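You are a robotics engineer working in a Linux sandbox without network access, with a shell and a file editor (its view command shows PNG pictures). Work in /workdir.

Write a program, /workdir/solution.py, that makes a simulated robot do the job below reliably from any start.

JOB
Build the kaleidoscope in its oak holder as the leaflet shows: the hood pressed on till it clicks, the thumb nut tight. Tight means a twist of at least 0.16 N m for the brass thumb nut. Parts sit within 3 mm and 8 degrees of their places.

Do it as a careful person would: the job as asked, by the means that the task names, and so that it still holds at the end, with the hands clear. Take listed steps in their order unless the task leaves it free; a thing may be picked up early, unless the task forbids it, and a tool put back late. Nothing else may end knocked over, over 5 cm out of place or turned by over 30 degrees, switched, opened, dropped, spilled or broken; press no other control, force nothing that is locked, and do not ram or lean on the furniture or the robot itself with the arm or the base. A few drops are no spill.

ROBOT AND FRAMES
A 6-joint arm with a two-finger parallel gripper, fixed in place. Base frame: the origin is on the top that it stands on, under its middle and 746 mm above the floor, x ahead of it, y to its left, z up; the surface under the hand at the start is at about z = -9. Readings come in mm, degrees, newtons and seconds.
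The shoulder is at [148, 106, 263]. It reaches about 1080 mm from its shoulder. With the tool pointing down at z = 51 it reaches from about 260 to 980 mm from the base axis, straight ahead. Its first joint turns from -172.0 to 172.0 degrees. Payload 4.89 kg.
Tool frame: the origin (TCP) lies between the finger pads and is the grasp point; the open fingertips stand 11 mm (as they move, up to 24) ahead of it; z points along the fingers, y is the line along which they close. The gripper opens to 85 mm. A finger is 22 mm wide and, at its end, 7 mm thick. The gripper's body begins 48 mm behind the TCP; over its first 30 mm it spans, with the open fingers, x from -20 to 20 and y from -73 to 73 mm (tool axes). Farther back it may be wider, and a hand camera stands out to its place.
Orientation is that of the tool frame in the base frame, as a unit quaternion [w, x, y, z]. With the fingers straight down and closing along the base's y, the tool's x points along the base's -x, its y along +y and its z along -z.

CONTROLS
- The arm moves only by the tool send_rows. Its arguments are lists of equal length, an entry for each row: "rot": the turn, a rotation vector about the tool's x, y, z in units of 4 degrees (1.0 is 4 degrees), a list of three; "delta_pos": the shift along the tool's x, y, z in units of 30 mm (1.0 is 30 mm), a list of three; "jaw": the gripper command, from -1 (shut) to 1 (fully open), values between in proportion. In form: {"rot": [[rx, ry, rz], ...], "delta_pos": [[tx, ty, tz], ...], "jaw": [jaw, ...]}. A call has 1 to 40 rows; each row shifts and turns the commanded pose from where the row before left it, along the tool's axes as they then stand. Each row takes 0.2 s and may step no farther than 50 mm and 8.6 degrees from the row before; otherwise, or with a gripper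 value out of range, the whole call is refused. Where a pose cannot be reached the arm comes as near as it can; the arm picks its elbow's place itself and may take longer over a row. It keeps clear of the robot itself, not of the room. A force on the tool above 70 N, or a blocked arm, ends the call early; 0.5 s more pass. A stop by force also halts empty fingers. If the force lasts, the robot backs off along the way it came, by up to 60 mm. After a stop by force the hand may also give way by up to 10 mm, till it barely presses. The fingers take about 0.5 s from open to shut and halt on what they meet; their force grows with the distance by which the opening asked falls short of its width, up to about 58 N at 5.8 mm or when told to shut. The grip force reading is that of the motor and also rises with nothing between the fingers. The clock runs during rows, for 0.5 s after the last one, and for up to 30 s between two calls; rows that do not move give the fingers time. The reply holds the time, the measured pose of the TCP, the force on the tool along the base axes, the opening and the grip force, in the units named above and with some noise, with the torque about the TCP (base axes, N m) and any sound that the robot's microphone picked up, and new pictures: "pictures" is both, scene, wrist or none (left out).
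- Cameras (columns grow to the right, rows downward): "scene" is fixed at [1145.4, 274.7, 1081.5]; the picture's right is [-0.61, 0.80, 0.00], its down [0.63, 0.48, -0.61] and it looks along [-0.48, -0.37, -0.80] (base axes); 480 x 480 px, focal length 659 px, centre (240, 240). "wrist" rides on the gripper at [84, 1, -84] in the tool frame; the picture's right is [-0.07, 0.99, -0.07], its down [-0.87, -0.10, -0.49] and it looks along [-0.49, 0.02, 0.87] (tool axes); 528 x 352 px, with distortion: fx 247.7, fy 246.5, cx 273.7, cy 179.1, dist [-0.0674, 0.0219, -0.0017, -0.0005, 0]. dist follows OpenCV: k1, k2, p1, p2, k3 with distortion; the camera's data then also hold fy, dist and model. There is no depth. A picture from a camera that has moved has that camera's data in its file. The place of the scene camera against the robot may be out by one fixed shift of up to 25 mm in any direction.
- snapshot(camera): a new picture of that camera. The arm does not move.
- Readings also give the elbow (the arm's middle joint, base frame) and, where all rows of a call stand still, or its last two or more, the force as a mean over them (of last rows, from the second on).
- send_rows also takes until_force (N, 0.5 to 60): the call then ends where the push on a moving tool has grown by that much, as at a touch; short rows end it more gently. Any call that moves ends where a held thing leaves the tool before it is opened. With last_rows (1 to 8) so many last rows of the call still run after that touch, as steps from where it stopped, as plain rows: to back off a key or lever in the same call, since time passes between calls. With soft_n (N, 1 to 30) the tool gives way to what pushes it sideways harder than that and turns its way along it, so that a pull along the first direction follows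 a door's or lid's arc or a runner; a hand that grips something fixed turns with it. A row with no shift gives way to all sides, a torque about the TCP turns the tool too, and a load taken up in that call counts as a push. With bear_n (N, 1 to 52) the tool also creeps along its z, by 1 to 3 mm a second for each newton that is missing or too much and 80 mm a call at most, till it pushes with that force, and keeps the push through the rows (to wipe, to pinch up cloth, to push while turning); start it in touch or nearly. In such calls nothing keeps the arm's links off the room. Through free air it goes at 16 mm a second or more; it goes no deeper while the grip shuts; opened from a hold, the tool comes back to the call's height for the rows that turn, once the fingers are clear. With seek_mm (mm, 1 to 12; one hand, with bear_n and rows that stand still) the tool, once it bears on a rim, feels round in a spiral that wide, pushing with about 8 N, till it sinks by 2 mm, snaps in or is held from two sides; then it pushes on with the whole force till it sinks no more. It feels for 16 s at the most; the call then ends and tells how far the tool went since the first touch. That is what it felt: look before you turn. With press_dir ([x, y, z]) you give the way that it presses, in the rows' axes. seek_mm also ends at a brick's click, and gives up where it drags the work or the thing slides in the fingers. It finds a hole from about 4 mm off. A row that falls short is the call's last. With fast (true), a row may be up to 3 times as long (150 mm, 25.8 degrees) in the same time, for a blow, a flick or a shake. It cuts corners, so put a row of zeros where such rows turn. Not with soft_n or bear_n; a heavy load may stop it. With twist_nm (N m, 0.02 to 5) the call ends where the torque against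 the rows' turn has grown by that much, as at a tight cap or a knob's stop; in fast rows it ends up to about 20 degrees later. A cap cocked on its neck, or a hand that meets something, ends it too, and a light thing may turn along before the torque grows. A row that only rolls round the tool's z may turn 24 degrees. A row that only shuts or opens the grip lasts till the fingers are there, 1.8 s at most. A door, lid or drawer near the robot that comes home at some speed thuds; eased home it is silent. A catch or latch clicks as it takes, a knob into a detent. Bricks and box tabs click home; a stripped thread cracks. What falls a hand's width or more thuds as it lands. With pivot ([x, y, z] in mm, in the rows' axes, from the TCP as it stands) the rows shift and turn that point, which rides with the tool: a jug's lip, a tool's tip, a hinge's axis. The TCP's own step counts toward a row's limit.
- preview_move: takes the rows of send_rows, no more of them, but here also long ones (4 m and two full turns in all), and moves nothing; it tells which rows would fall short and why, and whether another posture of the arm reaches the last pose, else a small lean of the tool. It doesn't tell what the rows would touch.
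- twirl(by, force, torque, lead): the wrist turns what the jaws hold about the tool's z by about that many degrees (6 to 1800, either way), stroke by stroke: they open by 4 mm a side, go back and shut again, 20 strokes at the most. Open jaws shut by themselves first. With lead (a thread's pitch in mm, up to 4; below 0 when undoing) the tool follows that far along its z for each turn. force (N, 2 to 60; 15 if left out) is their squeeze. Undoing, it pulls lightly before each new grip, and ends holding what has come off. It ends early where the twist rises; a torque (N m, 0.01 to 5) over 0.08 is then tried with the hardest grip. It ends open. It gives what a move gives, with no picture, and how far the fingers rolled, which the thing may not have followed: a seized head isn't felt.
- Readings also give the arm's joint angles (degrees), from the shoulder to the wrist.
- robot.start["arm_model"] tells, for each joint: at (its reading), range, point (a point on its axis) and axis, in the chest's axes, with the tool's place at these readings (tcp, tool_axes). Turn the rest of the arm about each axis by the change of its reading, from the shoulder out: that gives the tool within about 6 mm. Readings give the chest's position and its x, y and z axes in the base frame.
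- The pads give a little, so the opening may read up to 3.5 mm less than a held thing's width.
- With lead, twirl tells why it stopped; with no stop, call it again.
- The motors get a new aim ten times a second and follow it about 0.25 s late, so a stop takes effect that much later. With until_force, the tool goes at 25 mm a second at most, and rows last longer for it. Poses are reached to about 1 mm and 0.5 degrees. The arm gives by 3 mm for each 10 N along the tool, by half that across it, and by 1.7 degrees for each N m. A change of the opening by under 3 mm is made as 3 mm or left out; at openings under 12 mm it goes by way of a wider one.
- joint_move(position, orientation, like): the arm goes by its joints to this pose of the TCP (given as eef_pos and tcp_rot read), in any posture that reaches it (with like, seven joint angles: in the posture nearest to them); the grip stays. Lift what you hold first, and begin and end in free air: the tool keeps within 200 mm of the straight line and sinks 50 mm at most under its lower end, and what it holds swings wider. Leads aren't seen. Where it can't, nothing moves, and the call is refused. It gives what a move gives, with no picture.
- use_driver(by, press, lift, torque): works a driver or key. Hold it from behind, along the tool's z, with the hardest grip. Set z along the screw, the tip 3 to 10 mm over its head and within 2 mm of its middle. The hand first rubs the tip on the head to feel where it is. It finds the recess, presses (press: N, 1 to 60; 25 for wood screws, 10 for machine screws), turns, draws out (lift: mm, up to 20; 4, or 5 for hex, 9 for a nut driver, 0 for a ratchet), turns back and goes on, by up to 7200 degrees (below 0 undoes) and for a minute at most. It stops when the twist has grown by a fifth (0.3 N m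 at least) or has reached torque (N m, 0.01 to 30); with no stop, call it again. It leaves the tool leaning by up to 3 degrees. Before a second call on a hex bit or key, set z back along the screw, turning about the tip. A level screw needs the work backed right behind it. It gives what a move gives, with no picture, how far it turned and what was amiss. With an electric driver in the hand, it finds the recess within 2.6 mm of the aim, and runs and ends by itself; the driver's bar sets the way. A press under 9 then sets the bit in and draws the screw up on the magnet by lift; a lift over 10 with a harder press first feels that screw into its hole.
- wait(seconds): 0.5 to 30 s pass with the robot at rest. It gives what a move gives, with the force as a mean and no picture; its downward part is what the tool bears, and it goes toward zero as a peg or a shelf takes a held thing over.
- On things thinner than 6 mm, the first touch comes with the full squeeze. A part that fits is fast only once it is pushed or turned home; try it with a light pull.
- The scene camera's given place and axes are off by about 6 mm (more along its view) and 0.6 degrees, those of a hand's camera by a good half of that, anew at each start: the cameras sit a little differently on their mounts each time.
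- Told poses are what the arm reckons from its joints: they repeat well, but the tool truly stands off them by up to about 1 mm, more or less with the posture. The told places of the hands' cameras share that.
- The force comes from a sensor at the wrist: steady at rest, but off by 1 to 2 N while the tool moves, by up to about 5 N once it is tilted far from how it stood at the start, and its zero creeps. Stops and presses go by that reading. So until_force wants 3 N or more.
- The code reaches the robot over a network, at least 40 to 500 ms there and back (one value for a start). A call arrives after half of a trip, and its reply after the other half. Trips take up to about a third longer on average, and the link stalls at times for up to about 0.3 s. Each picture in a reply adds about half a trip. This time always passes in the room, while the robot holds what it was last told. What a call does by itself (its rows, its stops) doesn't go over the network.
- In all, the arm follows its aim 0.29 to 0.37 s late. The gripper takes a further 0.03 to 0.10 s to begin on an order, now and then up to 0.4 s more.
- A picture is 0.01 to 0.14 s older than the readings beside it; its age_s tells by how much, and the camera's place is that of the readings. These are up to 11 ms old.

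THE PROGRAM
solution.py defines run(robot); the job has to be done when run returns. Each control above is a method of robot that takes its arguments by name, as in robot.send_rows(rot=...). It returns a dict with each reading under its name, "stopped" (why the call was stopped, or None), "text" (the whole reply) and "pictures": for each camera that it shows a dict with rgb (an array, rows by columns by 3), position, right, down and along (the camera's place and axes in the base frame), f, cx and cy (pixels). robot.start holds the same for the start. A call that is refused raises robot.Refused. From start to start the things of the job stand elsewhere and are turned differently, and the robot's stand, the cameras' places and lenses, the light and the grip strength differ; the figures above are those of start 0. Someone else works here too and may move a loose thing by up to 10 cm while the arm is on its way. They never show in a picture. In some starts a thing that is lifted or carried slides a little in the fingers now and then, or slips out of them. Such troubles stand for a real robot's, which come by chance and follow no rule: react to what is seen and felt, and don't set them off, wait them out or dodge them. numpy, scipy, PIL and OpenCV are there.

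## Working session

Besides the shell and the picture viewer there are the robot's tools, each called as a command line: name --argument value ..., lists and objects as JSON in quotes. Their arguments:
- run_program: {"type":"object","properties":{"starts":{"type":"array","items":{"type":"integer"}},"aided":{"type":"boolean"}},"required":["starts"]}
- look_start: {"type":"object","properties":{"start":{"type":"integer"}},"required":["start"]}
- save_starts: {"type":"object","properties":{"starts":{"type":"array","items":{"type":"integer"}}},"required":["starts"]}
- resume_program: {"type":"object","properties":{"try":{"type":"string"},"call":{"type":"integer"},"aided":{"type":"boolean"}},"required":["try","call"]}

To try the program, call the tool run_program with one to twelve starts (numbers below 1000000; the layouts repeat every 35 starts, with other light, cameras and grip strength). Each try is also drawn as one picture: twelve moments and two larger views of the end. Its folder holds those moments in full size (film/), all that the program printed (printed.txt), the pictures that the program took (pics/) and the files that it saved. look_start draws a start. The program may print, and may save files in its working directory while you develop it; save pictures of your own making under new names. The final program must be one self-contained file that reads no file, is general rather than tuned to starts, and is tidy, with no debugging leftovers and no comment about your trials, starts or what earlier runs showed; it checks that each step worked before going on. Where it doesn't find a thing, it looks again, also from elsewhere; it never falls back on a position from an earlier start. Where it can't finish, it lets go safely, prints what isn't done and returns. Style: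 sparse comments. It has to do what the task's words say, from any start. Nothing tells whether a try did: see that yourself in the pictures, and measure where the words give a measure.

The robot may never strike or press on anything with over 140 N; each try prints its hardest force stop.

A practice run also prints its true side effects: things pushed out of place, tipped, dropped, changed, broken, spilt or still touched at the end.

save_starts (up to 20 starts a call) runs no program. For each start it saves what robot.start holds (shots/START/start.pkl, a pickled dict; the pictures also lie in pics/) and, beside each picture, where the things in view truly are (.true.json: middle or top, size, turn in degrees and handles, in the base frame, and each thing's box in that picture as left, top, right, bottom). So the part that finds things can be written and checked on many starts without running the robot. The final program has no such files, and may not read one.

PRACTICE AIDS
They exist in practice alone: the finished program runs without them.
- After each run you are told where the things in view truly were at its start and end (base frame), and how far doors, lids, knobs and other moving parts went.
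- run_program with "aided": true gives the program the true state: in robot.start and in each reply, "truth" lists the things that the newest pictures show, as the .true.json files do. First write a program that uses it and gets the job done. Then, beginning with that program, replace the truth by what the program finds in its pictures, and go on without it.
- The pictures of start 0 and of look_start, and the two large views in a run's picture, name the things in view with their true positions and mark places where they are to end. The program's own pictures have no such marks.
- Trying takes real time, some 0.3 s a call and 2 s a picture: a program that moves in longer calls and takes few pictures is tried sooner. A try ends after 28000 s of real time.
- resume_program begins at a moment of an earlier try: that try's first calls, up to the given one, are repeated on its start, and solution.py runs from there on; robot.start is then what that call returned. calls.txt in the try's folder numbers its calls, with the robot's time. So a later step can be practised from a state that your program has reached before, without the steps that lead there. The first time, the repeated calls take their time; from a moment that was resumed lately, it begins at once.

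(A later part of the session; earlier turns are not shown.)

View /workdir/tmp/a.png

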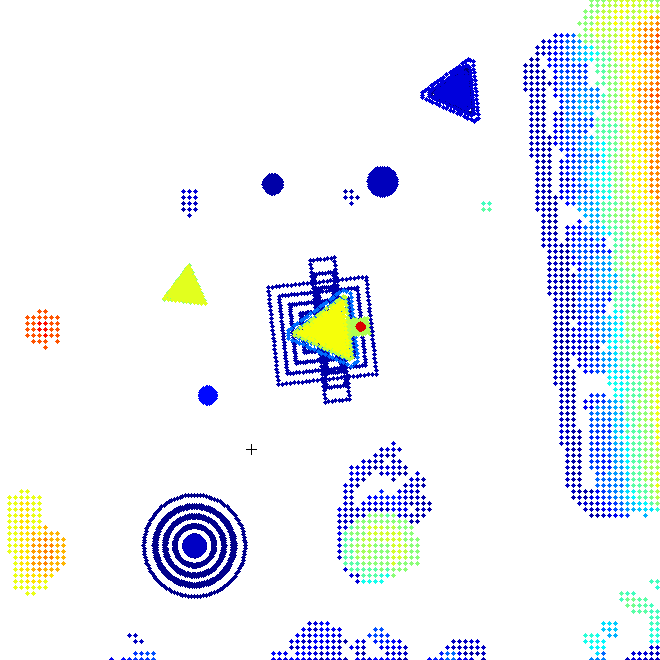

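```bash
cd /workdir && wc -l src/* && cat build.sh && cat exp12.py
```

```text
   46 src/00_head.py
  160 src/10_camera.py
  203 src/20_shape.py
   80 src/25_kit.py
   42 src/30_hand.py
  195 src/40_arm.py
   91 src/45_room.py
  138 src/50_search.py
  266 src/60_bench.py
  160 src/65_holds.py
  334 src/70_job.py
  217 src/80_build.py
 1932 total
#!/bin/bash
cd /workdir
python3 - "$@" <<'P'
import glob,sys,re
s='\n\n'.join(open(f).read() for f in sorted(glob.glob('src/*.py')))
if 'final' in sys.argv:
    s=''.join(l for l in s.splitlines(True) if not re.match(r'\s*note\(',l))
else:
    s+=''.join(open(f).read() for f in sys.argv[1:])+open('devlog.py').read()
compile(s,'solution.py','exec')
open('solution.py','w').write(s)
P

def upturn(B,part):
    arm=B.arm
    for h in (90,110,130,150,180):
        with suppress(Trouble):
            pose=B.best_hold([Hold(Pose(s+h*UP,hd,-104),40,c,spare=20) for (s,c),hd in itertools.product(B.free_spots(),range(0,360,20)) if B.room.clearance([Pose(s+h*UP,hd,-104)],hand_balls(60))>0.7]).pose
            B.travel(pose); arm.load=None; arm.grip(60); arm.weigh(); B.last_seen[part]=arm.place; return
def run(robot):
    B=Builder(robot); B.survey()
    for part in (BLUE_WHEEL,RED_WHEEL):
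        upturned=False; B.failed=[]
        for k in range(8):
            note('=====',part.name); done=False
            try:
                body=B.find(part); z=body.middle[2]-B.room.table; print(part.name[:3],round(z),round(body.match,2),end='; ')
                upturned|=z>14
                if B.pick(part,body):
                    done=upturned
                    if not upturned: upturn(B,part)
            except Missing as t: print(t); break
            except Trouble as t: print(str(t)[:60]); note('TROUBLE',t)
            B.let_go(part)
            if done: print('upright'); break
```

```bash
cd /workdir && cat src/70_job.py
```

```text
# ---------------------------------------------------------------- picking up and setting down

HOVER = 32.0
HEAVIEST_PART = 2.7


class Handler(Bench):
    def __init__(self, robot):
        super().__init__(robot)
        self.first_sight = self.rest_pitch = self.tare = None
        self.rest_lean = 0.0
        self.failed = []

    def easiest(self, options):
        middle = self.linkage.swing(self.tip)
        return middle + min(wrap(np.array(options) - middle), key=abs)

    @property
    def axle_heading(self):
        return self.easiest(self.barrel.yaw + np.array([0, 180]))

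    def barrel_heading(self, face):
        return self.easiest(self.barrel.yaw - 90 * face + np.array([120, -120]))

    def reluctance(self, pose):
        """A cost for poses like those that have failed, and a little for a twisted wrist."""
        tried = sum(abs(wrap(pose.heading - other.heading)) < 40 and apart(pose.place, other.place) < 20
                    for other in self.failed)
        return 0.5 * tried + 0.001 * abs(pose.heading - self.linkage.swing(pose.place))

    def best_hold(self, holds):
        """The hold with the most room round it and on the way to it, less its cost."""
        rated = []
        for hold in holds:
            pose, hand = self.linkage.unwound(hold.pose), hand_balls(min(hold.width + hold.spare, 85))
            room = self.room.clearance([pose.shifted(z * UP) for z in (0, 10, 20, HOVER)], hand)
            at_hand = abs(pose.heading - self.arm.pose.heading) + abs(pose.pitch - self.arm.pose.pitch) < 6
            cost = (hold.cost + self.reluctance(pose)
                    - 0.25 * (at_hand and np.linalg.norm(pose.place - self.arm.place) < 90))
            if room > 0:
                rated.append((room, cost, hand, replace(hold, pose=pose)))
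        score, choice = -np.inf, None
        for room, cost, hand, hold in sorted(rated, key=lambda r: r[1] - r[0])[:25]:
            if room - cost > score + 0.1:
                room = min(room, self.room.way_up(hold.pose.shifted(HOVER * UP), hand, self.cruise + 30)[0])
                if room > 0 and room - cost > score:
                    score, choice = room - cost, hold
        note("pose", round(score, 2), choice and (choice.pose.place.round(), round(choice.pose.heading), round(choice.pose.pitch), choice.swing, round(choice.cost, 2)))
        if choice is None:
            raise Trouble("there is no room for the hand")
        return choice

    def choose_hold(self, part, body):
        if body.axes[2, 2] > 0.7 or part.is_wheel:
            holds = standing_holds(part, body)
        elif part is PRISM:
            holds = edge_holds(part, body)
        elif part is HOOD and body.foot > self.room.table + 4:
            holds = carrying_holds(part, body)
        else:
            holds = [*righting_holds(part, body), *carrying_holds(part, body)]
        hold = self.best_hold(way for wide in holds for way in (wide, replace(wide, spare=9, cost=wide.cost + 0.4)))
        if part.angular and hold.swing is None:
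            # Off centre, so that the knuckles will pass the axle.
            away = level(self.barrel_heading(face_side(body.seen_from(hold.pose)))) @ self.barrel.axes[:, 0]
            hold.pose = hold.pose.shifted(2.5 * np.sign(away) * hold.pose.axes[:, 0])
        return hold

    def first_hold(self, part, body):
        """A good hold if the map allows one, else the best after another look round."""
        with suppress(Trouble):
            hold = self.choose_hold(part, body)
            if hold.cost < 1.0:
                return hold
        self.map_afresh(part, body)
        try:
            return self.choose_hold(part, body)
        except Trouble:
            if body.match < 0.7:
                self.decoys.append((part, body))
            raise

    def examine(self, part, body, hold):
        """Hovers over the hold, and tells how the part truly lies."""
        arm = self.arm
        arm.grip(hold.width + 20)
        hover = hold.pose.at_height(max(hold.pose.place[2], body.corners[:, 2].max() + 6) + HOVER)
        self.failed.append(hold.pose)
        self.travel(hover)
        self.failed.pop()
        views = [arm.look()]
        for ahead in (60, 40, -50):
            beside = hover.shifted(ahead * level(hover.heading) + 10 * UP)
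            if self.room.clearance(along([hover, beside], 15), self.hand()) > 0.9:
                arm.go(beside, gently=True)
                views.append(arm.look())
                arm.go(hover, gently=True)
                break
        rival = best(b for b in self.candidates(part, views, body.middle, 40, part.tilts)
                     if -0.9 - (not part.reversible) < b.axes[:, 2] @ body.axes[:, 2] < 0.9)
        rivals = [self.refine(b, views, self.overview) for b in (rival, 180 in part.tilts and body.flipped) if b]
        seen = best([self.refine(body, views, self.overview), *rivals])
        note("close", len(views), seen.middle - body.middle, seen.axes[:, 2], round(max([0] + [b.match for b in rivals]), 2), round(seen.match, 2))
        if seen.match < (0.3 if part.is_wheel else 0.45):
            self.decoys.append((part, body))
            raise Trouble(f"the {part.name} is not there")
        return seen

    def pick(self, part, body):
        """Lifts the part; tells whether it is held so that it can be fitted."""
        arm = self.arm
        self.forget(part)
        hold = self.first_hold(part, body)
        for _ in range(3):
            body = self.examine(part, body, hold)
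            hold = self.choose_hold(part, body)
            if apart(hold.pose.place, arm.place) < 10 and np.linalg.norm(arm.row(arm, hold.pose)[:3]) < 8:
                break
        else:
            self.failed.append(arm.pose)
            raise Trouble(f"it is not clear how the {part.name} lies")
        self.failed.append(hold.pose)
        arm.grip(hold.width + hold.spare)
        self.tare = arm.weigh()
        if hold.skims:
            self.skim(hold)
        else:
            arm.settle(hold.pose)
            last = fit(body, [arm.look()], [3, 3, 0, 0, 0, 0, 0, 0])
            note("last", last.place - body.place, round(last.match, 2), arm.place - hold.pose.place)
            if last.match < 0.35 or apart(last.place, body.place) > 3:
                raise Trouble(f"the {part.name} is no longer there")
        arm.load = body.seen_from(hold.pose.at_height(arm.place[2]))
        self.rest_pitch, self.rest_lean = None if hold.swing is None else hold.pose.pitch + hold.swing, 0.0
        arm.grip(hold.width - 4.3)
        while hold.swing == 0 and not arm.holding and arm.jaws > 5:
            arm.grip(arm.jaws - 4)
        if part.is_wheel and not arm.holding and 15 < body.middle[2] - self.room.table < 45:
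            self.take_by_rim(part, body)
            return False
        self.check_hold(part)
        self.first_sight = None if hold.skims else (arm.load, self.sight_in_hand(arm.load))
        if hold.skims:
            arm.rise(25)
        self.lift()
        self.check_hold(part)
        self.failed.pop()
        return hold.swing is None

    def skim(self, hold):
        """Sets the fingertips firmly on the table, close beside a part that is widest at its bottom."""
        arm = self.arm
        arm.settle(hold.pose.shifted(8 * UP))
        arm.grip(hold.width + 5)
        touched = arm.sink(16, force=3)
        arm.grip(hold.width + 1)
        if touched and arm.place[2] < hold.pose.place[2] + 1:
            arm.bear(15)

    def roomy(self, ways, opening, enough=0.4):
        """The best of these ways along the table, if it has enough room, also straight over its ends."""
        rated = []
        for way in ways:
            heading = self.linkage.unwound(way[0]).heading
            way = [replace(pose, heading=heading) for pose in way]
            whole = [way[0].at_height(self.cruise), *way, way[-1].at_height(self.cruise)]
            room = self.room.clearance(along(whole, 20), hand_balls(opening))
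            if room > enough:
                rated.append((room - self.reluctance(way[0]), way))
        return max(rated, key=lambda option: option[0])[1] if rated else None

    def drag_clear(self, part, body):
        """Slides an upturned wheel under the fingertips to the nearest place with room to take it by its rim."""
        arm, table = self.arm, self.room.table
        over = [Pose(body.middle, heading).at_height(arm.place[2] + 3) for heading in range(0, 360, 30)]
        for spot in sorted(self.table_spots(30.0), key=lambda spot: apart(spot, body.middle)):
            by = (spot - body.middle) * [1, 1, 0]
            lane = self.room.tree.query(np.linspace(body.middle, body.middle + by, 30))[0]
            if lane.min() > min(lane[0], WHEEL_RADIUS * body.scale[0]) - 1:
                way = self.roomy([(pose, pose.shifted(by)) for pose in over], arm.opening)
                if way and self.roomy(rim_ways(body.shifted(by), table), RIM_JAWS, 0.7):
                    break
        else:
            raise Trouble("there is no room for the hand")
        note("drag", by, way[0].heading)
        self.travel(way[0])
        arm.settle(way[0])
        if arm.sink(12, force=3):
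            arm.wipe(by, force=12)
        arm.rise(25)

    def take_by_rim(self, part, body):
        """Tips up a wheel that lies on its hub till the pads can close on its rim, or first makes room for that."""
        arm = self.arm
        arm.load = None
        way = self.roomy(rim_ways(body, self.room.table), RIM_JAWS)
        if way is None:
            self.drag_clear(part, body)
            return
        beside = way[0]
        self.failed.append(beside)
        arm.grip(RIM_JAWS)
        self.travel(beside.shifted(HOVER * UP))
        arm.settle(beside.shifted(3 * UP))
        arm.sink(9, force=3)
        amiss = arm.place[2] + 0.8 - beside.place[2]
        note("rim touch", amiss, beside)
        if amiss > 3:
            raise Trouble("this is not the bare table")
        for pose in way[1:]:
            arm.go(pose.shifted(amiss * UP), gently=True)
            note("", cv2.imwrite(f"rim{self.robot.n:03}.png", arm.look().rgb[110:330, 190:350, ::-1]) and "")
        arm.load = held_by_rim(body, np.sign(beside.lean))
        self.first_sight, self.rest_pitch, self.rest_lean = None, 0.0, -beside.lean
        arm.grip(0)
        self.check_hold(part)

    def lift(self):
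        """Goes straight up, and off the barrel if the part is on it."""
        arm, start, rise = self.arm, self.arm.pose, HOVER
        if apart(arm.held.middle, self.tip) < 45 and arm.held.place[2] > self.barrel.place[2] - 20:
            rise = max(HOVER, self.tip[2] + 10 - arm.held.foot)
            arm.go(start.shifted(8 * UP), gently=True)
            note("weight", arm.weigh() - self.tare)
            if arm.weigh() - self.tare > HEAVIEST_PART:
                arm.sink(8)
                self.release()
                raise Trouble("the barrel comes along")
        arm.go(start.shifted(rise * UP), gently=True)
        note("weight lifted", arm.weigh() - self.tare)

    def check_hold(self, part):
        if not self.arm.holding:
            raise Trouble(f"the {part.name} is not in the hand")

    def sight_in_hand(self, guess):
        arm = self.arm
        view = arm.look()
        freedoms = np.zeros((4, 8))
        freedoms[:3, :3], freedoms[3, 3:6] = arm.axes.T * [[2], [0.4], [2]], 2 * arm.axes[:, 1]
        seen = fit(guess.carried_by(arm), [view], freedoms).seen_from(arm)
        if seen.match < 0.75 or np.linalg.norm(seen.place - guess.place) > 1.5:
            for x, z, tilt in itertools.product((-8, -4, 0, 4, 8), (0, 4, 8), (-9, 0, 9)):
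                moved = guess.changed(np.array([x, 0, z, 0, tilt, 0, 0, 0]))
                other = fit(moved.carried_by(arm), [view], freedoms).seen_from(arm)
                seen = best([seen, other.doubted(0.03 + 0.005 * abs(tilt))])
            seen = fit(seen.carried_by(arm), [view], freedoms, (3, 2)).seen_from(arm)
        note("in hand", seen.place - guess.place, Rotation.from_matrix(seen.axes @ guess.axes.T).as_rotvec(degrees=True)[1].round(2), round(seen.match, 2))
        return seen

    def follow_slide(self, part):
        """Corrects the held part's pose by what has changed since it was gripped."""
        self.check_hold(part)
        if self.first_sight is None:
            return
        gripped, first = self.first_sight
        now = self.sight_in_hand(first)
        slid = gripped.seen_from(first).carried_by(now)
        foot = [0, 0, -part.height]
        if min(first.match, now.match) > 0.55 and np.linalg.norm(slid.world(foot) - self.arm.load.world(foot)) > 1.0:
            note("SLID", slid.place - self.arm.load.place)
            self.arm.load = slid

    def release(self):
        self.arm.load = None
        self.arm.grip(self.arm.opening + 16)

    def table_spots(self, spacing):
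        """Places between things that are known to be on the table."""
        known = 0.88 * self.on_table + 0.12 * self.on_table.mean(0)
        spots = np.vstack([np.linspace(a, b, 12) for a, b in itertools.combinations(known, 2)])
        return thinned(spots, spacing) + self.room.table * UP

    def free_spots(self):
        """Open places on the table, the best first."""
        spots = self.table_spots(20.0)
        room = np.minimum(self.room.tree.query(spots + 15 * UP)[0], 110)
        awkward = np.maximum(np.abs(apart(spots, self.linkage.shoulder) - 600) - 200, 0)
        cramped = [max(150 - apart(spot, self.tip), 0) + 80 * (1 - self.room.clearance(
            [Pose(spot + 25 * UP, self.linkage.swing(spot))], hand_balls(40))) for spot in spots]
        costs = (awkward + cramped - room + 4 * np.maximum(60 - room, 0) + 0.03 * apart(spots, self.arm.place)) / 100
        for _ in range(6):
            k = np.argmin(costs)
            yield spots[k], costs[k]
            costs[apart(spots, spots[k]) < 50] += 9

    def set_down(self, part):
        arm = self.arm
        self.follow_slide(part)
        pitch = upright_pitch(arm.load) if self.rest_pitch is None else self.rest_pitch
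        holds = []
        for (spot, cost), heading in itertools.product(self.free_spots(), range(0, 360, 20)):
            body = arm.load.carried_by(Pose(spot, heading, pitch, self.rest_lean))
            resting = Pose(2 * spot - [*body.middle[:2], body.foot], heading, pitch, self.rest_lean)
            if not resting.lean or self.roomy([easing_way(resting, self.room.table)], RIM_JAWS):
                holds.append(Hold(resting, arm.opening, cost, spare=16))
        pose = self.best_hold(holds).pose
        self.failed.append(pose)
        self.travel(pose.shifted(HOVER * UP))
        self.follow_slide(part)
        if self.rest_pitch is None or not (part.steady or pose.lean):
            pose = replace(pose, pitch=pitch + wrap(upright_pitch(arm.load) - pitch, 90))
        arm.settle(pose.shifted((self.room.table + 4 - arm.load.carried_by(pose).foot) * UP))
        touched = arm.sink(28, force=3)
        note("set down", arm.held.foot - self.room.table)
        if not touched or arm.held.foot > self.room.table + 5.5:
            raise Trouble("this is not the bare table")
        self.last_seen[part] = arm.held.middle
        self.release()
        self.failed.pop()
        if pose.lean:
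            arm.go(*easing_way(arm.pose, self.room.table), gently=True)
        else:
            arm.go(arm.pose.shifted(HOVER * unit(0.3 * UP - arm.axes[:, 2])), gently=True)

    def let_go(self, part):
        """Gets the hand empty and up in the clear."""
        arm = self.arm
        for patience in range(5, -2, -1):
            try:
                if arm.load is not None and arm.holding and patience > 0:
                    if arm.place[2] < self.cruise:
                        self.lift()
                    self.set_down(part)
                elif arm.load is not None:
                    self.last_seen[part] = arm.place
                    arm.down = -UP @ arm.axes
                    arm.sink(arm.holding * (arm.held.foot - self.room.table + 5), force=3)
                    self.release()
                arm.go(*self.room.way_up(arm.pose, self.hand(), self.cruise)[1], gently=True)
                return
            except Trouble as trouble:
                print(f"While letting go of the {part.name}: {trouble}.")
                note("TROUBLE in let_go", trouble, arm.place)
```

```bash
cd /workdir && cat src/65_holds.py && cat src/40_arm.py
```

```text
# ---------------------------------------------------------------- ways to hold a part

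LEAN, RIM_JAWS = 50.0, 30.0


@dataclass
class Hold:
    pose: Pose
    width: float
    cost: float
    swing: float = None  # change of pitch with which the part is set down again; None if it can be fitted as it is
    skims: bool = False
    spare: float = 20.0  # how much wider than the part the fingers come down


def gripped_outline(held):
    return held.world(flat(0, held.blocks[0].outline))


def centred(body, pose):
    """The pose with the part midway between the pads, and the part's width there."""
    across = gripped_outline(body.seen_from(pose))[:, 1]
    return pose.shifted((across.max() + across.min()) / 2 * pose.axes[:, 1]), np.ptp(across)


def upright_pitch(held):
    """The hand's pitch at which the held part stands upright."""
    return bearing(-held.axes[[2, 0], 2])


def face_side(held):
    """Which finger, 1 or -1 along the tool's y, lies on a face of a three-sided part."""
    return np.sign(np.cos(np.radians(3 * bearing(held.axes[1]))))


def headings(part, body):
    """Headings in which the pads meet the part squarely, each with a cost for what is amiss."""
    for heading in (bearing(body.axes[:, 2]) + np.array([0, 180]) if body.lying
                    else body.yaw + 90 + np.arange(0, 360, 60 if part.angular else 15)):
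        yield heading, 4 * abs(body.axes[:, 2] @ level(heading + 90))


def standing_holds(part, body):
    """Holds in which the pads reach the part's bite down its sides."""
    up = body.axes[:, 2]
    for (heading, askew), pitch in itertools.product(headings(part, body),
                                                     (0, 10, -10, 18, -18, 26, -26, 34, -34, -43, -52, -60)):
        pose, width = centred(body, Pose(body.world([0, 0, -part.bite]), heading, pitch))
        x, _, z = pose.axes.T
        slant = upright_pitch(body.seen_from(pose))
        edge = np.clip(slant / 4, -6, 6)
        pose = pose.shifted((11 - abs(edge)) * abs(x @ up) * up - edge * x - tip_depth(width - 2) * z)
        ready = pitch == 0 and up[2] > np.cos(np.radians(2))
        yield Hold(pose, width, askew + 0.5 * (not ready) + 0.01 * abs(slant), None if ready else slant - pitch)


def pad_place(held, pitches, width, skim):
    """Where the pads' front edge holds most of the part and clears the table in both pitches; and how much."""
    x, z = np.mgrid[-40:41, -25:26].reshape(2, -1) * 1.0
    outline = gripped_outline(held)
    contact = outline[outline[:, 1] > outline[:, 1].max() - 0.8].mean(0)
    line = contact - np.arange(0.5, -held.blocks[0].z0 * held.scale[2])[:, None] * held.axes[:, 2]
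    inside = np.minimum(11 - np.abs(line[:, :1] - x), z - line[:, 2:])
    hold = ramp(inside, -3 * skim, 3 - 3 * skim).sum(0)
    palm = hand_balls(width)
    palm = palm[palm[:, 2] < -50] - [0, 0, tip_depth(width), 0, 0]
    for pitch, gap in zip(pitches, (-0.5 if skim else 1.5, 1.0)):
        up = Pose(UP, 0, pitch).axes[2]
        lowest = min(-11 * abs(up[0]) - gap, np.min(palm[:, :3] @ up - palm[:, 3] - 0.7 * palm[:, 4]))
        hold *= x * up[0] + z * up[2] + lowest > (held.corners @ up).min()
    k = np.argmax(hold - 0.05 * np.hypot(x, z - 6))
    return np.array([x[k], 0, z[k]]), hold[k]


def swings(part, body, pose):
    """Changes of pitch that turn a fallen part a quarter toward upright, each with a cost."""
    goals, shorts = [90, -90], {0}
    if body.lying:
        goals, shorts = [0, 180] if part.reversible else [0], {0, part.steady / 2, part.steady}
    for goal, short in itertools.product(goals, shorts):
        swing = wrap(upright_pitch(body.seen_from(pose)) + goal - pose.pitch)
        yield swing - np.sign(swing) * short, 0.2 * short / (part.steady + 1)


def righting_holds(part, body):
    skims = body.lying and part.angular
    for (heading, askew), pitch in itertools.product(headings(part, body),
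                                                     [0] if skims else (36, 28, 20, 0, -20, -36, -54, -60)):
        pose, width = centred(body, Pose(body.middle, heading, pitch))
        for swing, cost in swings(part, body, pose):
            if -95 < pitch + swing < 40:
                place, length = pad_place(body.seen_from(pose), (pitch, pitch + swing), width, skims)
                if length > 2:
                    yield Hold(pose.shifted(pose.axes @ (place - tip_depth(width - 2) * UP)), width,
                               askew + cost + 0.08 * max(8 - length, 0), swing, skims)


def carrying_holds(part, body):
    """Holds that are good enough to take a fallen part to a better place."""
    for heading, pitch in itertools.product(bearing(body.axes[:, 1]) + np.arange(0, 360, 15),
                                            (0, 18, -18, 26, -26, 34, -34, -45)):
        pose = Pose(body.middle, heading, pitch)
        x, y, z = pose.axes.T
        across = (body.corners - pose.place) @ y
        width, depth = np.ptp(across), min((pose.place[2] - body.foot - 1.5 - 11 * abs(x[2])) / -z[2], 6)
        if width < 60 and not (part.angular and body.lying and abs(y @ body.axes[:, 2]) < 0.65):
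            yield Hold(pose.shifted((across.min() + width / 2) * y + (depth - tip_depth(width - 2)) * z), width,
                       0.8 + 0.004 * abs(pitch) + (0.02 if part.angular else 0.005) * width, 0.0)


def edge_holds(part, body):
    """Holds on the two lower edges of a long part, to stand it up or else to take it to a better place.

    Fingers that close on it askew turn it into line."""
    for (heading, _), askew, pitch, offset in itertools.product(
            headings(part, body), range(-42, 43, 14), (0, 14, 26, 36, -20, -30, -40), range(-50, 51, 10)):
        if abs(offset) + abs(askew) / 2 > 54:
            continue
        section = body.world(flat(offset - part.height / 2, body.blocks[0].outline))
        low = section[:, 2].min()
        pose, width = centred(body, Pose(section.mean(0), heading, pitch).at_height(low + 2))
        cosine, sine, _ = level(abs(askew))
        pose, width = replace(pose, heading=heading + askew), (width + 22 * sine) / cosine
        pose = pose.shifted(-pose.axes @ [11 * np.sign(pitch), 0, tip_depth(width)])
        cost = 0.008 * (abs(pitch) + abs(askew) + abs(abs(offset) - 30)) - 0.15 * np.clip(low - body.foot - 2, 0, 3)
        yield Hold(pose, width, cost + 0.8, 0.0, skims=True)
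        for swing, _ in () if askew else swings(part, body, pose):
            if -95 < pitch + swing < 40 and body.seen_from(pose).carried_by(Pose(0 * UP, 0, pitch + swing)).foot < -72:
                yield Hold(pose, width, cost, swing, skims=True)


def leaning_height(opening):
    """How high the TCP of the leaning hand is when its lower finger meets the table."""
    return level(LEAN) @ [tip_depth(opening), opening / 2 + 7, 0]


def rim_ways(body, table):
    """Ways on which the leaning hand slips a finger under an upturned wheel's rim and tips it up."""
    radius = WHEEL_RADIUS * body.scale[0]
    for heading, side in itertools.product(range(0, 360, 15), (1, -1)):
        inward = level(heading + 90 * side)
        under = Pose(body.middle - (radius - 1) * inward, heading, 0, side * LEAN)
        under = under.at_height(table + leaning_height(RIM_JAWS) + 1.5)
        prising = under.shifted(4 * inward + 11 * UP)
        deep = prising.shifted(16 * under.axes[:, 2])
        yield under.shifted(-40 * inward), under, prising, deep, deep.shifted(radius * (0.4 * inward + 0.68 * UP))


def easing_way(pose, table):
    """The way on which the lower finger lets down the rim of a wheel and draws out from under it."""
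    inward = unit(pose.axes[:, 2] * [1, 1, 0])
    low = pose.shifted((table + leaning_height(20) + 3 - pose.place[2]) * (UP + 0.4 * inward))
    return pose, low, low.shifted(-40 * inward)


def held_by_rim(body, side):
    """The wheel in the tool frame, its hub toward the lower finger."""
    width, _, height = body.scale
    return replace(body, place=np.array([0, -14.6 * side * height, 6 + WHEEL_RADIUS * width]),
                   axes=turn([90 * side, 0, 0]))
# ---------------------------------------------------------------- the arm

class Trouble(Exception):
    """A step did not go as planned."""


class Missing(Trouble):
    """A thing is nowhere to be seen."""


@dataclass
class Pose:
    """The TCP's place; the hand camera looks toward the heading, pitch swings the fingers that way, lean sideways."""
    place: np.ndarray
    heading: float
    pitch: float = 0.0
    lean: float = 0.0

    @property
    def angles(self):
        return np.array([self.heading, self.pitch, self.lean], float)

    @cached_property
    def axes(self):
        return turn([0, 0, self.heading]) @ turn([self.lean, 0, 0]) @ turn([0, 180 - self.pitch, 0])

    def shifted(self, by):
        return replace(self, place=self.place + by)

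    def at_height(self, z):
        return self.shifted((z - self.place[2]) * UP)


def along(poses, step):
    """The poses on the way through these, at most a step or eight degrees apart."""
    for a, b in zip(poses, poses[1:]):
        shift, turns, widest = b.place - a.place, b.angles - a.angles, 6 if a.lean or b.lean else 8
        count = int(np.ceil(max(np.linalg.norm(shift) / step, np.linalg.norm(turns) / widest, b is poses[-1])))
        for share in np.linspace(0, 1, count + 1)[1:]:
            yield Pose(a.place + share * shift, *(a.angles + share * turns))


class Linkage:
    def __init__(self, start):
        model = start["arm_model"]
        points, axes, tcp = (np.array(model[k], float) for k in ("point", "axis", "tcp"))
        self.hand = (tcp - points[5]) @ axes[6]
        wrist = tcp - self.hand * axes[6]
        self.shoulder = points[0] + start["chest position"]
        self.offset = (wrist - points[0]) @ axes[1]
        links = np.diff([points[1], points[3], points[4], wrist], axis=0)
        self.upper, self.fore, self.neck = np.linalg.norm(np.cross(links, axes[1]), axis=1)

    def swing(self, wrist):
        """The first joint's angle, which is also the heading with the last joint at its middle."""
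        aside = np.arcsin(np.minimum(self.offset / apart(wrist, self.shoulder), 1))
        return bearing((wrist - self.shoulder).T) - np.degrees(aside)

    def unwound(self, pose):
        middle = self.swing(pose.place)
        return replace(pose, heading=middle + wrap(pose.heading - middle))

    def balls(self, places, axes):
        """For tool poses: how well they lie within the joints' ranges, and balls along wrist and forearm."""
        x, y, z = axes.transpose(2, 0, 1)
        wrist = places - self.hand * z
        across = level(self.swing(wrist) + 90)
        neck = np.cross(across, z)
        knuckle = wrist + self.neck * unit(neck)
        end = knuckle - (self.offset - 7) * across
        line, span = unit(end - self.shoulder), np.linalg.norm(end - self.shoulder, axis=1, keepdims=True)
        roll = np.degrees(np.arctan2(np.sum(neck * y, 1), np.sum(neck * x, 1)))
        ease = np.min([(self.upper + self.fore - 2 - span[:, 0]) / 8, (span[:, 0] - 160) / 20,
                       (apart(wrist, self.shoulder) - self.offset - 60) / 20,
                       (np.linalg.norm(neck, axis=1) - 0.35) * 10, (171 - abs(roll)) / 6])
        foot = (self.upper ** 2 - self.fore ** 2 + span ** 2) / (2 * span)
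        raised = np.sqrt(np.maximum(self.upper ** 2 - foot ** 2, 0))
        elbow = self.shoulder + foot * line + raised * np.cross(line, across)
        links = ((wrist - 25 * z, wrist, 2, 45), (wrist, knuckle + 25 * unit(neck), 6, 46), (knuckle, end, 6, 46),
                 (end, elbow, 16, 63), (elbow + 22 * across, elbow + 140 * across, 4, 84))
        return ease, np.vstack([balls_at(np.linspace(a, b, count), radius, 18) for a, b, count, radius in links])


class Arm:
    STILL = [0.0] * 6

    def __init__(self, robot):
        self.robot, self.mount, self.jaws, self.heard = robot, Mount(), 85.0, ""
        self.load = None  # the held part's model in the tool frame
        self.read(robot.start)
        self.eye = (np.array(robot.start["pictures"]["wrist"]["position"]) - self.place) @ self.axes
        self.down = -UP @ self.axes

    def read(self, reply):
        w, x, y, z = reply["tcp_rot"]
        self.place, self.axes = np.array(reply["eef_pos"], float), Rotation.from_quat([x, y, z, w]).as_matrix()
        self.opening, self.squeeze = reply["opening"], reply["grasp_force"]
        self.stopped = reply["stopped"] or ""
        self.heard += str(reply.get("heard") or "")
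        unwound = reply["joint angles"][0] - reply["joint angles"][-1]
        self.wrist_flipped = reply["joint angles"][-2] < 0
        heading = unwound + wrap(bearing(self.axes[:, 1]) - 90 - unwound)
        pitch, lean = bearing(-self.axes[2, [2, 0]]), np.degrees(np.arcsin(self.axes[2, 1]))
        self.pose = Pose(self.place, heading, pitch, lean if abs(lean) > 3 else 0.0)

    def call(self, control, **arguments):
        try:
            self.read(control(**arguments))
        except self.robot.Refused as refusal:
            raise Trouble(f"a call was refused ({refusal})") from refusal

    def send(self, rows, **options):
        """Sends rows of turn (degrees) and shift (mm) in the tool's axes."""
        for first in range(0, len(rows), 40):
            some = np.array(rows[first:first + 40], float)
            self.call(self.robot.send_rows, rot=(some[:, :3] / 4).tolist(), delta_pos=(some[:, 3:] / 30).tolist(),
                      jaw=[self.jaws / 42.5 - 1] * len(some), **options)
            if self.stopped:
                break

    @staticmethod
    def row(start, end):
        return np.r_[Rotation.from_matrix(start.axes.T @ end.axes).as_rotvec(degrees=True),
                     (end.place - start.place) @ start.axes]

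    def go(self, *poses, gently=False):
        for stations in (poses, poses[-1:], poses[-1:]):
            way = [self, self.pose, *along([self.pose, *stations], 20 if gently else 36)]
            self.send([self.row(a, b) for a, b in zip(way, way[1:])] + [self.STILL],
                      **({"until_force": 7} if gently else {}))
            if self.stopped and ("left the tool" not in self.stopped or self.load and not self.holding):
                raise Trouble(self.stopped)
            if np.linalg.norm(self.place - poses[-1].place) < 4:
                return
        raise Trouble("the arm fell short")

    def unfold(self, pose):
        """Goes by the joints, into the posture that the linkage stands for."""
        x, y, z, w = Rotation.from_matrix(pose.axes).as_quat().tolist()
        self.call(self.robot.joint_move, position=pose.place.tolist(), orientation=[w, x, y, z],
                  like=[float(pose.heading), 5, 0, 90, 95, 90, 0])

    def settle(self, pose):
        """Comes down the last bit in steps that average out the arm's scatter."""
        self.go(pose.shifted(4.5 * UP), gently=True)
        self.down = -UP @ pose.axes
        for n in (1, 2, 3):
            miss = self.row(self, pose.shifted((6 - 1.5 * n) * UP))
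            self.send([miss / n + np.r_[0, 0, 0, 1.5 * self.down], self.STILL], until_force=5)
            if self.stopped:
                break

    def sink(self, depth, force=5):
        """Goes straight down, slowly; tells whether it met something."""
        count = int(depth / 1.5) + 1
        if depth > 0:
            self.send([np.r_[0, 0, 0, self.down * depth / count]] * count, until_force=force)
        return depth > 0 and bool(self.stopped)

    def bear(self, force, **options):
        self.send([self.STILL] * 10, bear_n=force, press_dir=self.down.tolist(), **options)

    def wipe(self, by, force):
        count = int(np.linalg.norm(by) / 4) + 1
        self.bear(force)
        self.send([np.r_[0, 0, 0, by @ self.axes / count]] * count, bear_n=force)

    def rise(self, by):
        self.send([np.r_[0, 0, 0, -by * self.down], self.STILL])

    def weigh(self):
        reply = self.robot.wait(seconds=0.5)
        return -reply.get("mean force", reply["ft_force"])[2]

    def grip(self, opening):
        self.jaws = float(np.clip(opening, 0, 85))
        self.send([self.STILL] * 3)

    @property
    def holding(self):
        return self.squeeze > 6 and self.opening > self.jaws + 0.5

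    @property
    def held(self):
        return self.load.carried_by(self)

    def twirl(self, **options):
        self.call(self.robot.twirl, **options)
        self.jaws = float(np.clip(self.opening, 0, 85))

    def look(self):
        view = View(self.robot.snapshot(camera="wrist")["pictures"]["wrist"], self.mount)
        view.hand = self.place, self.axes, self.opening
        mask_hand(view, *view.hand, 0.5 if self.mount.error.any() else 7.0)
        return view
```

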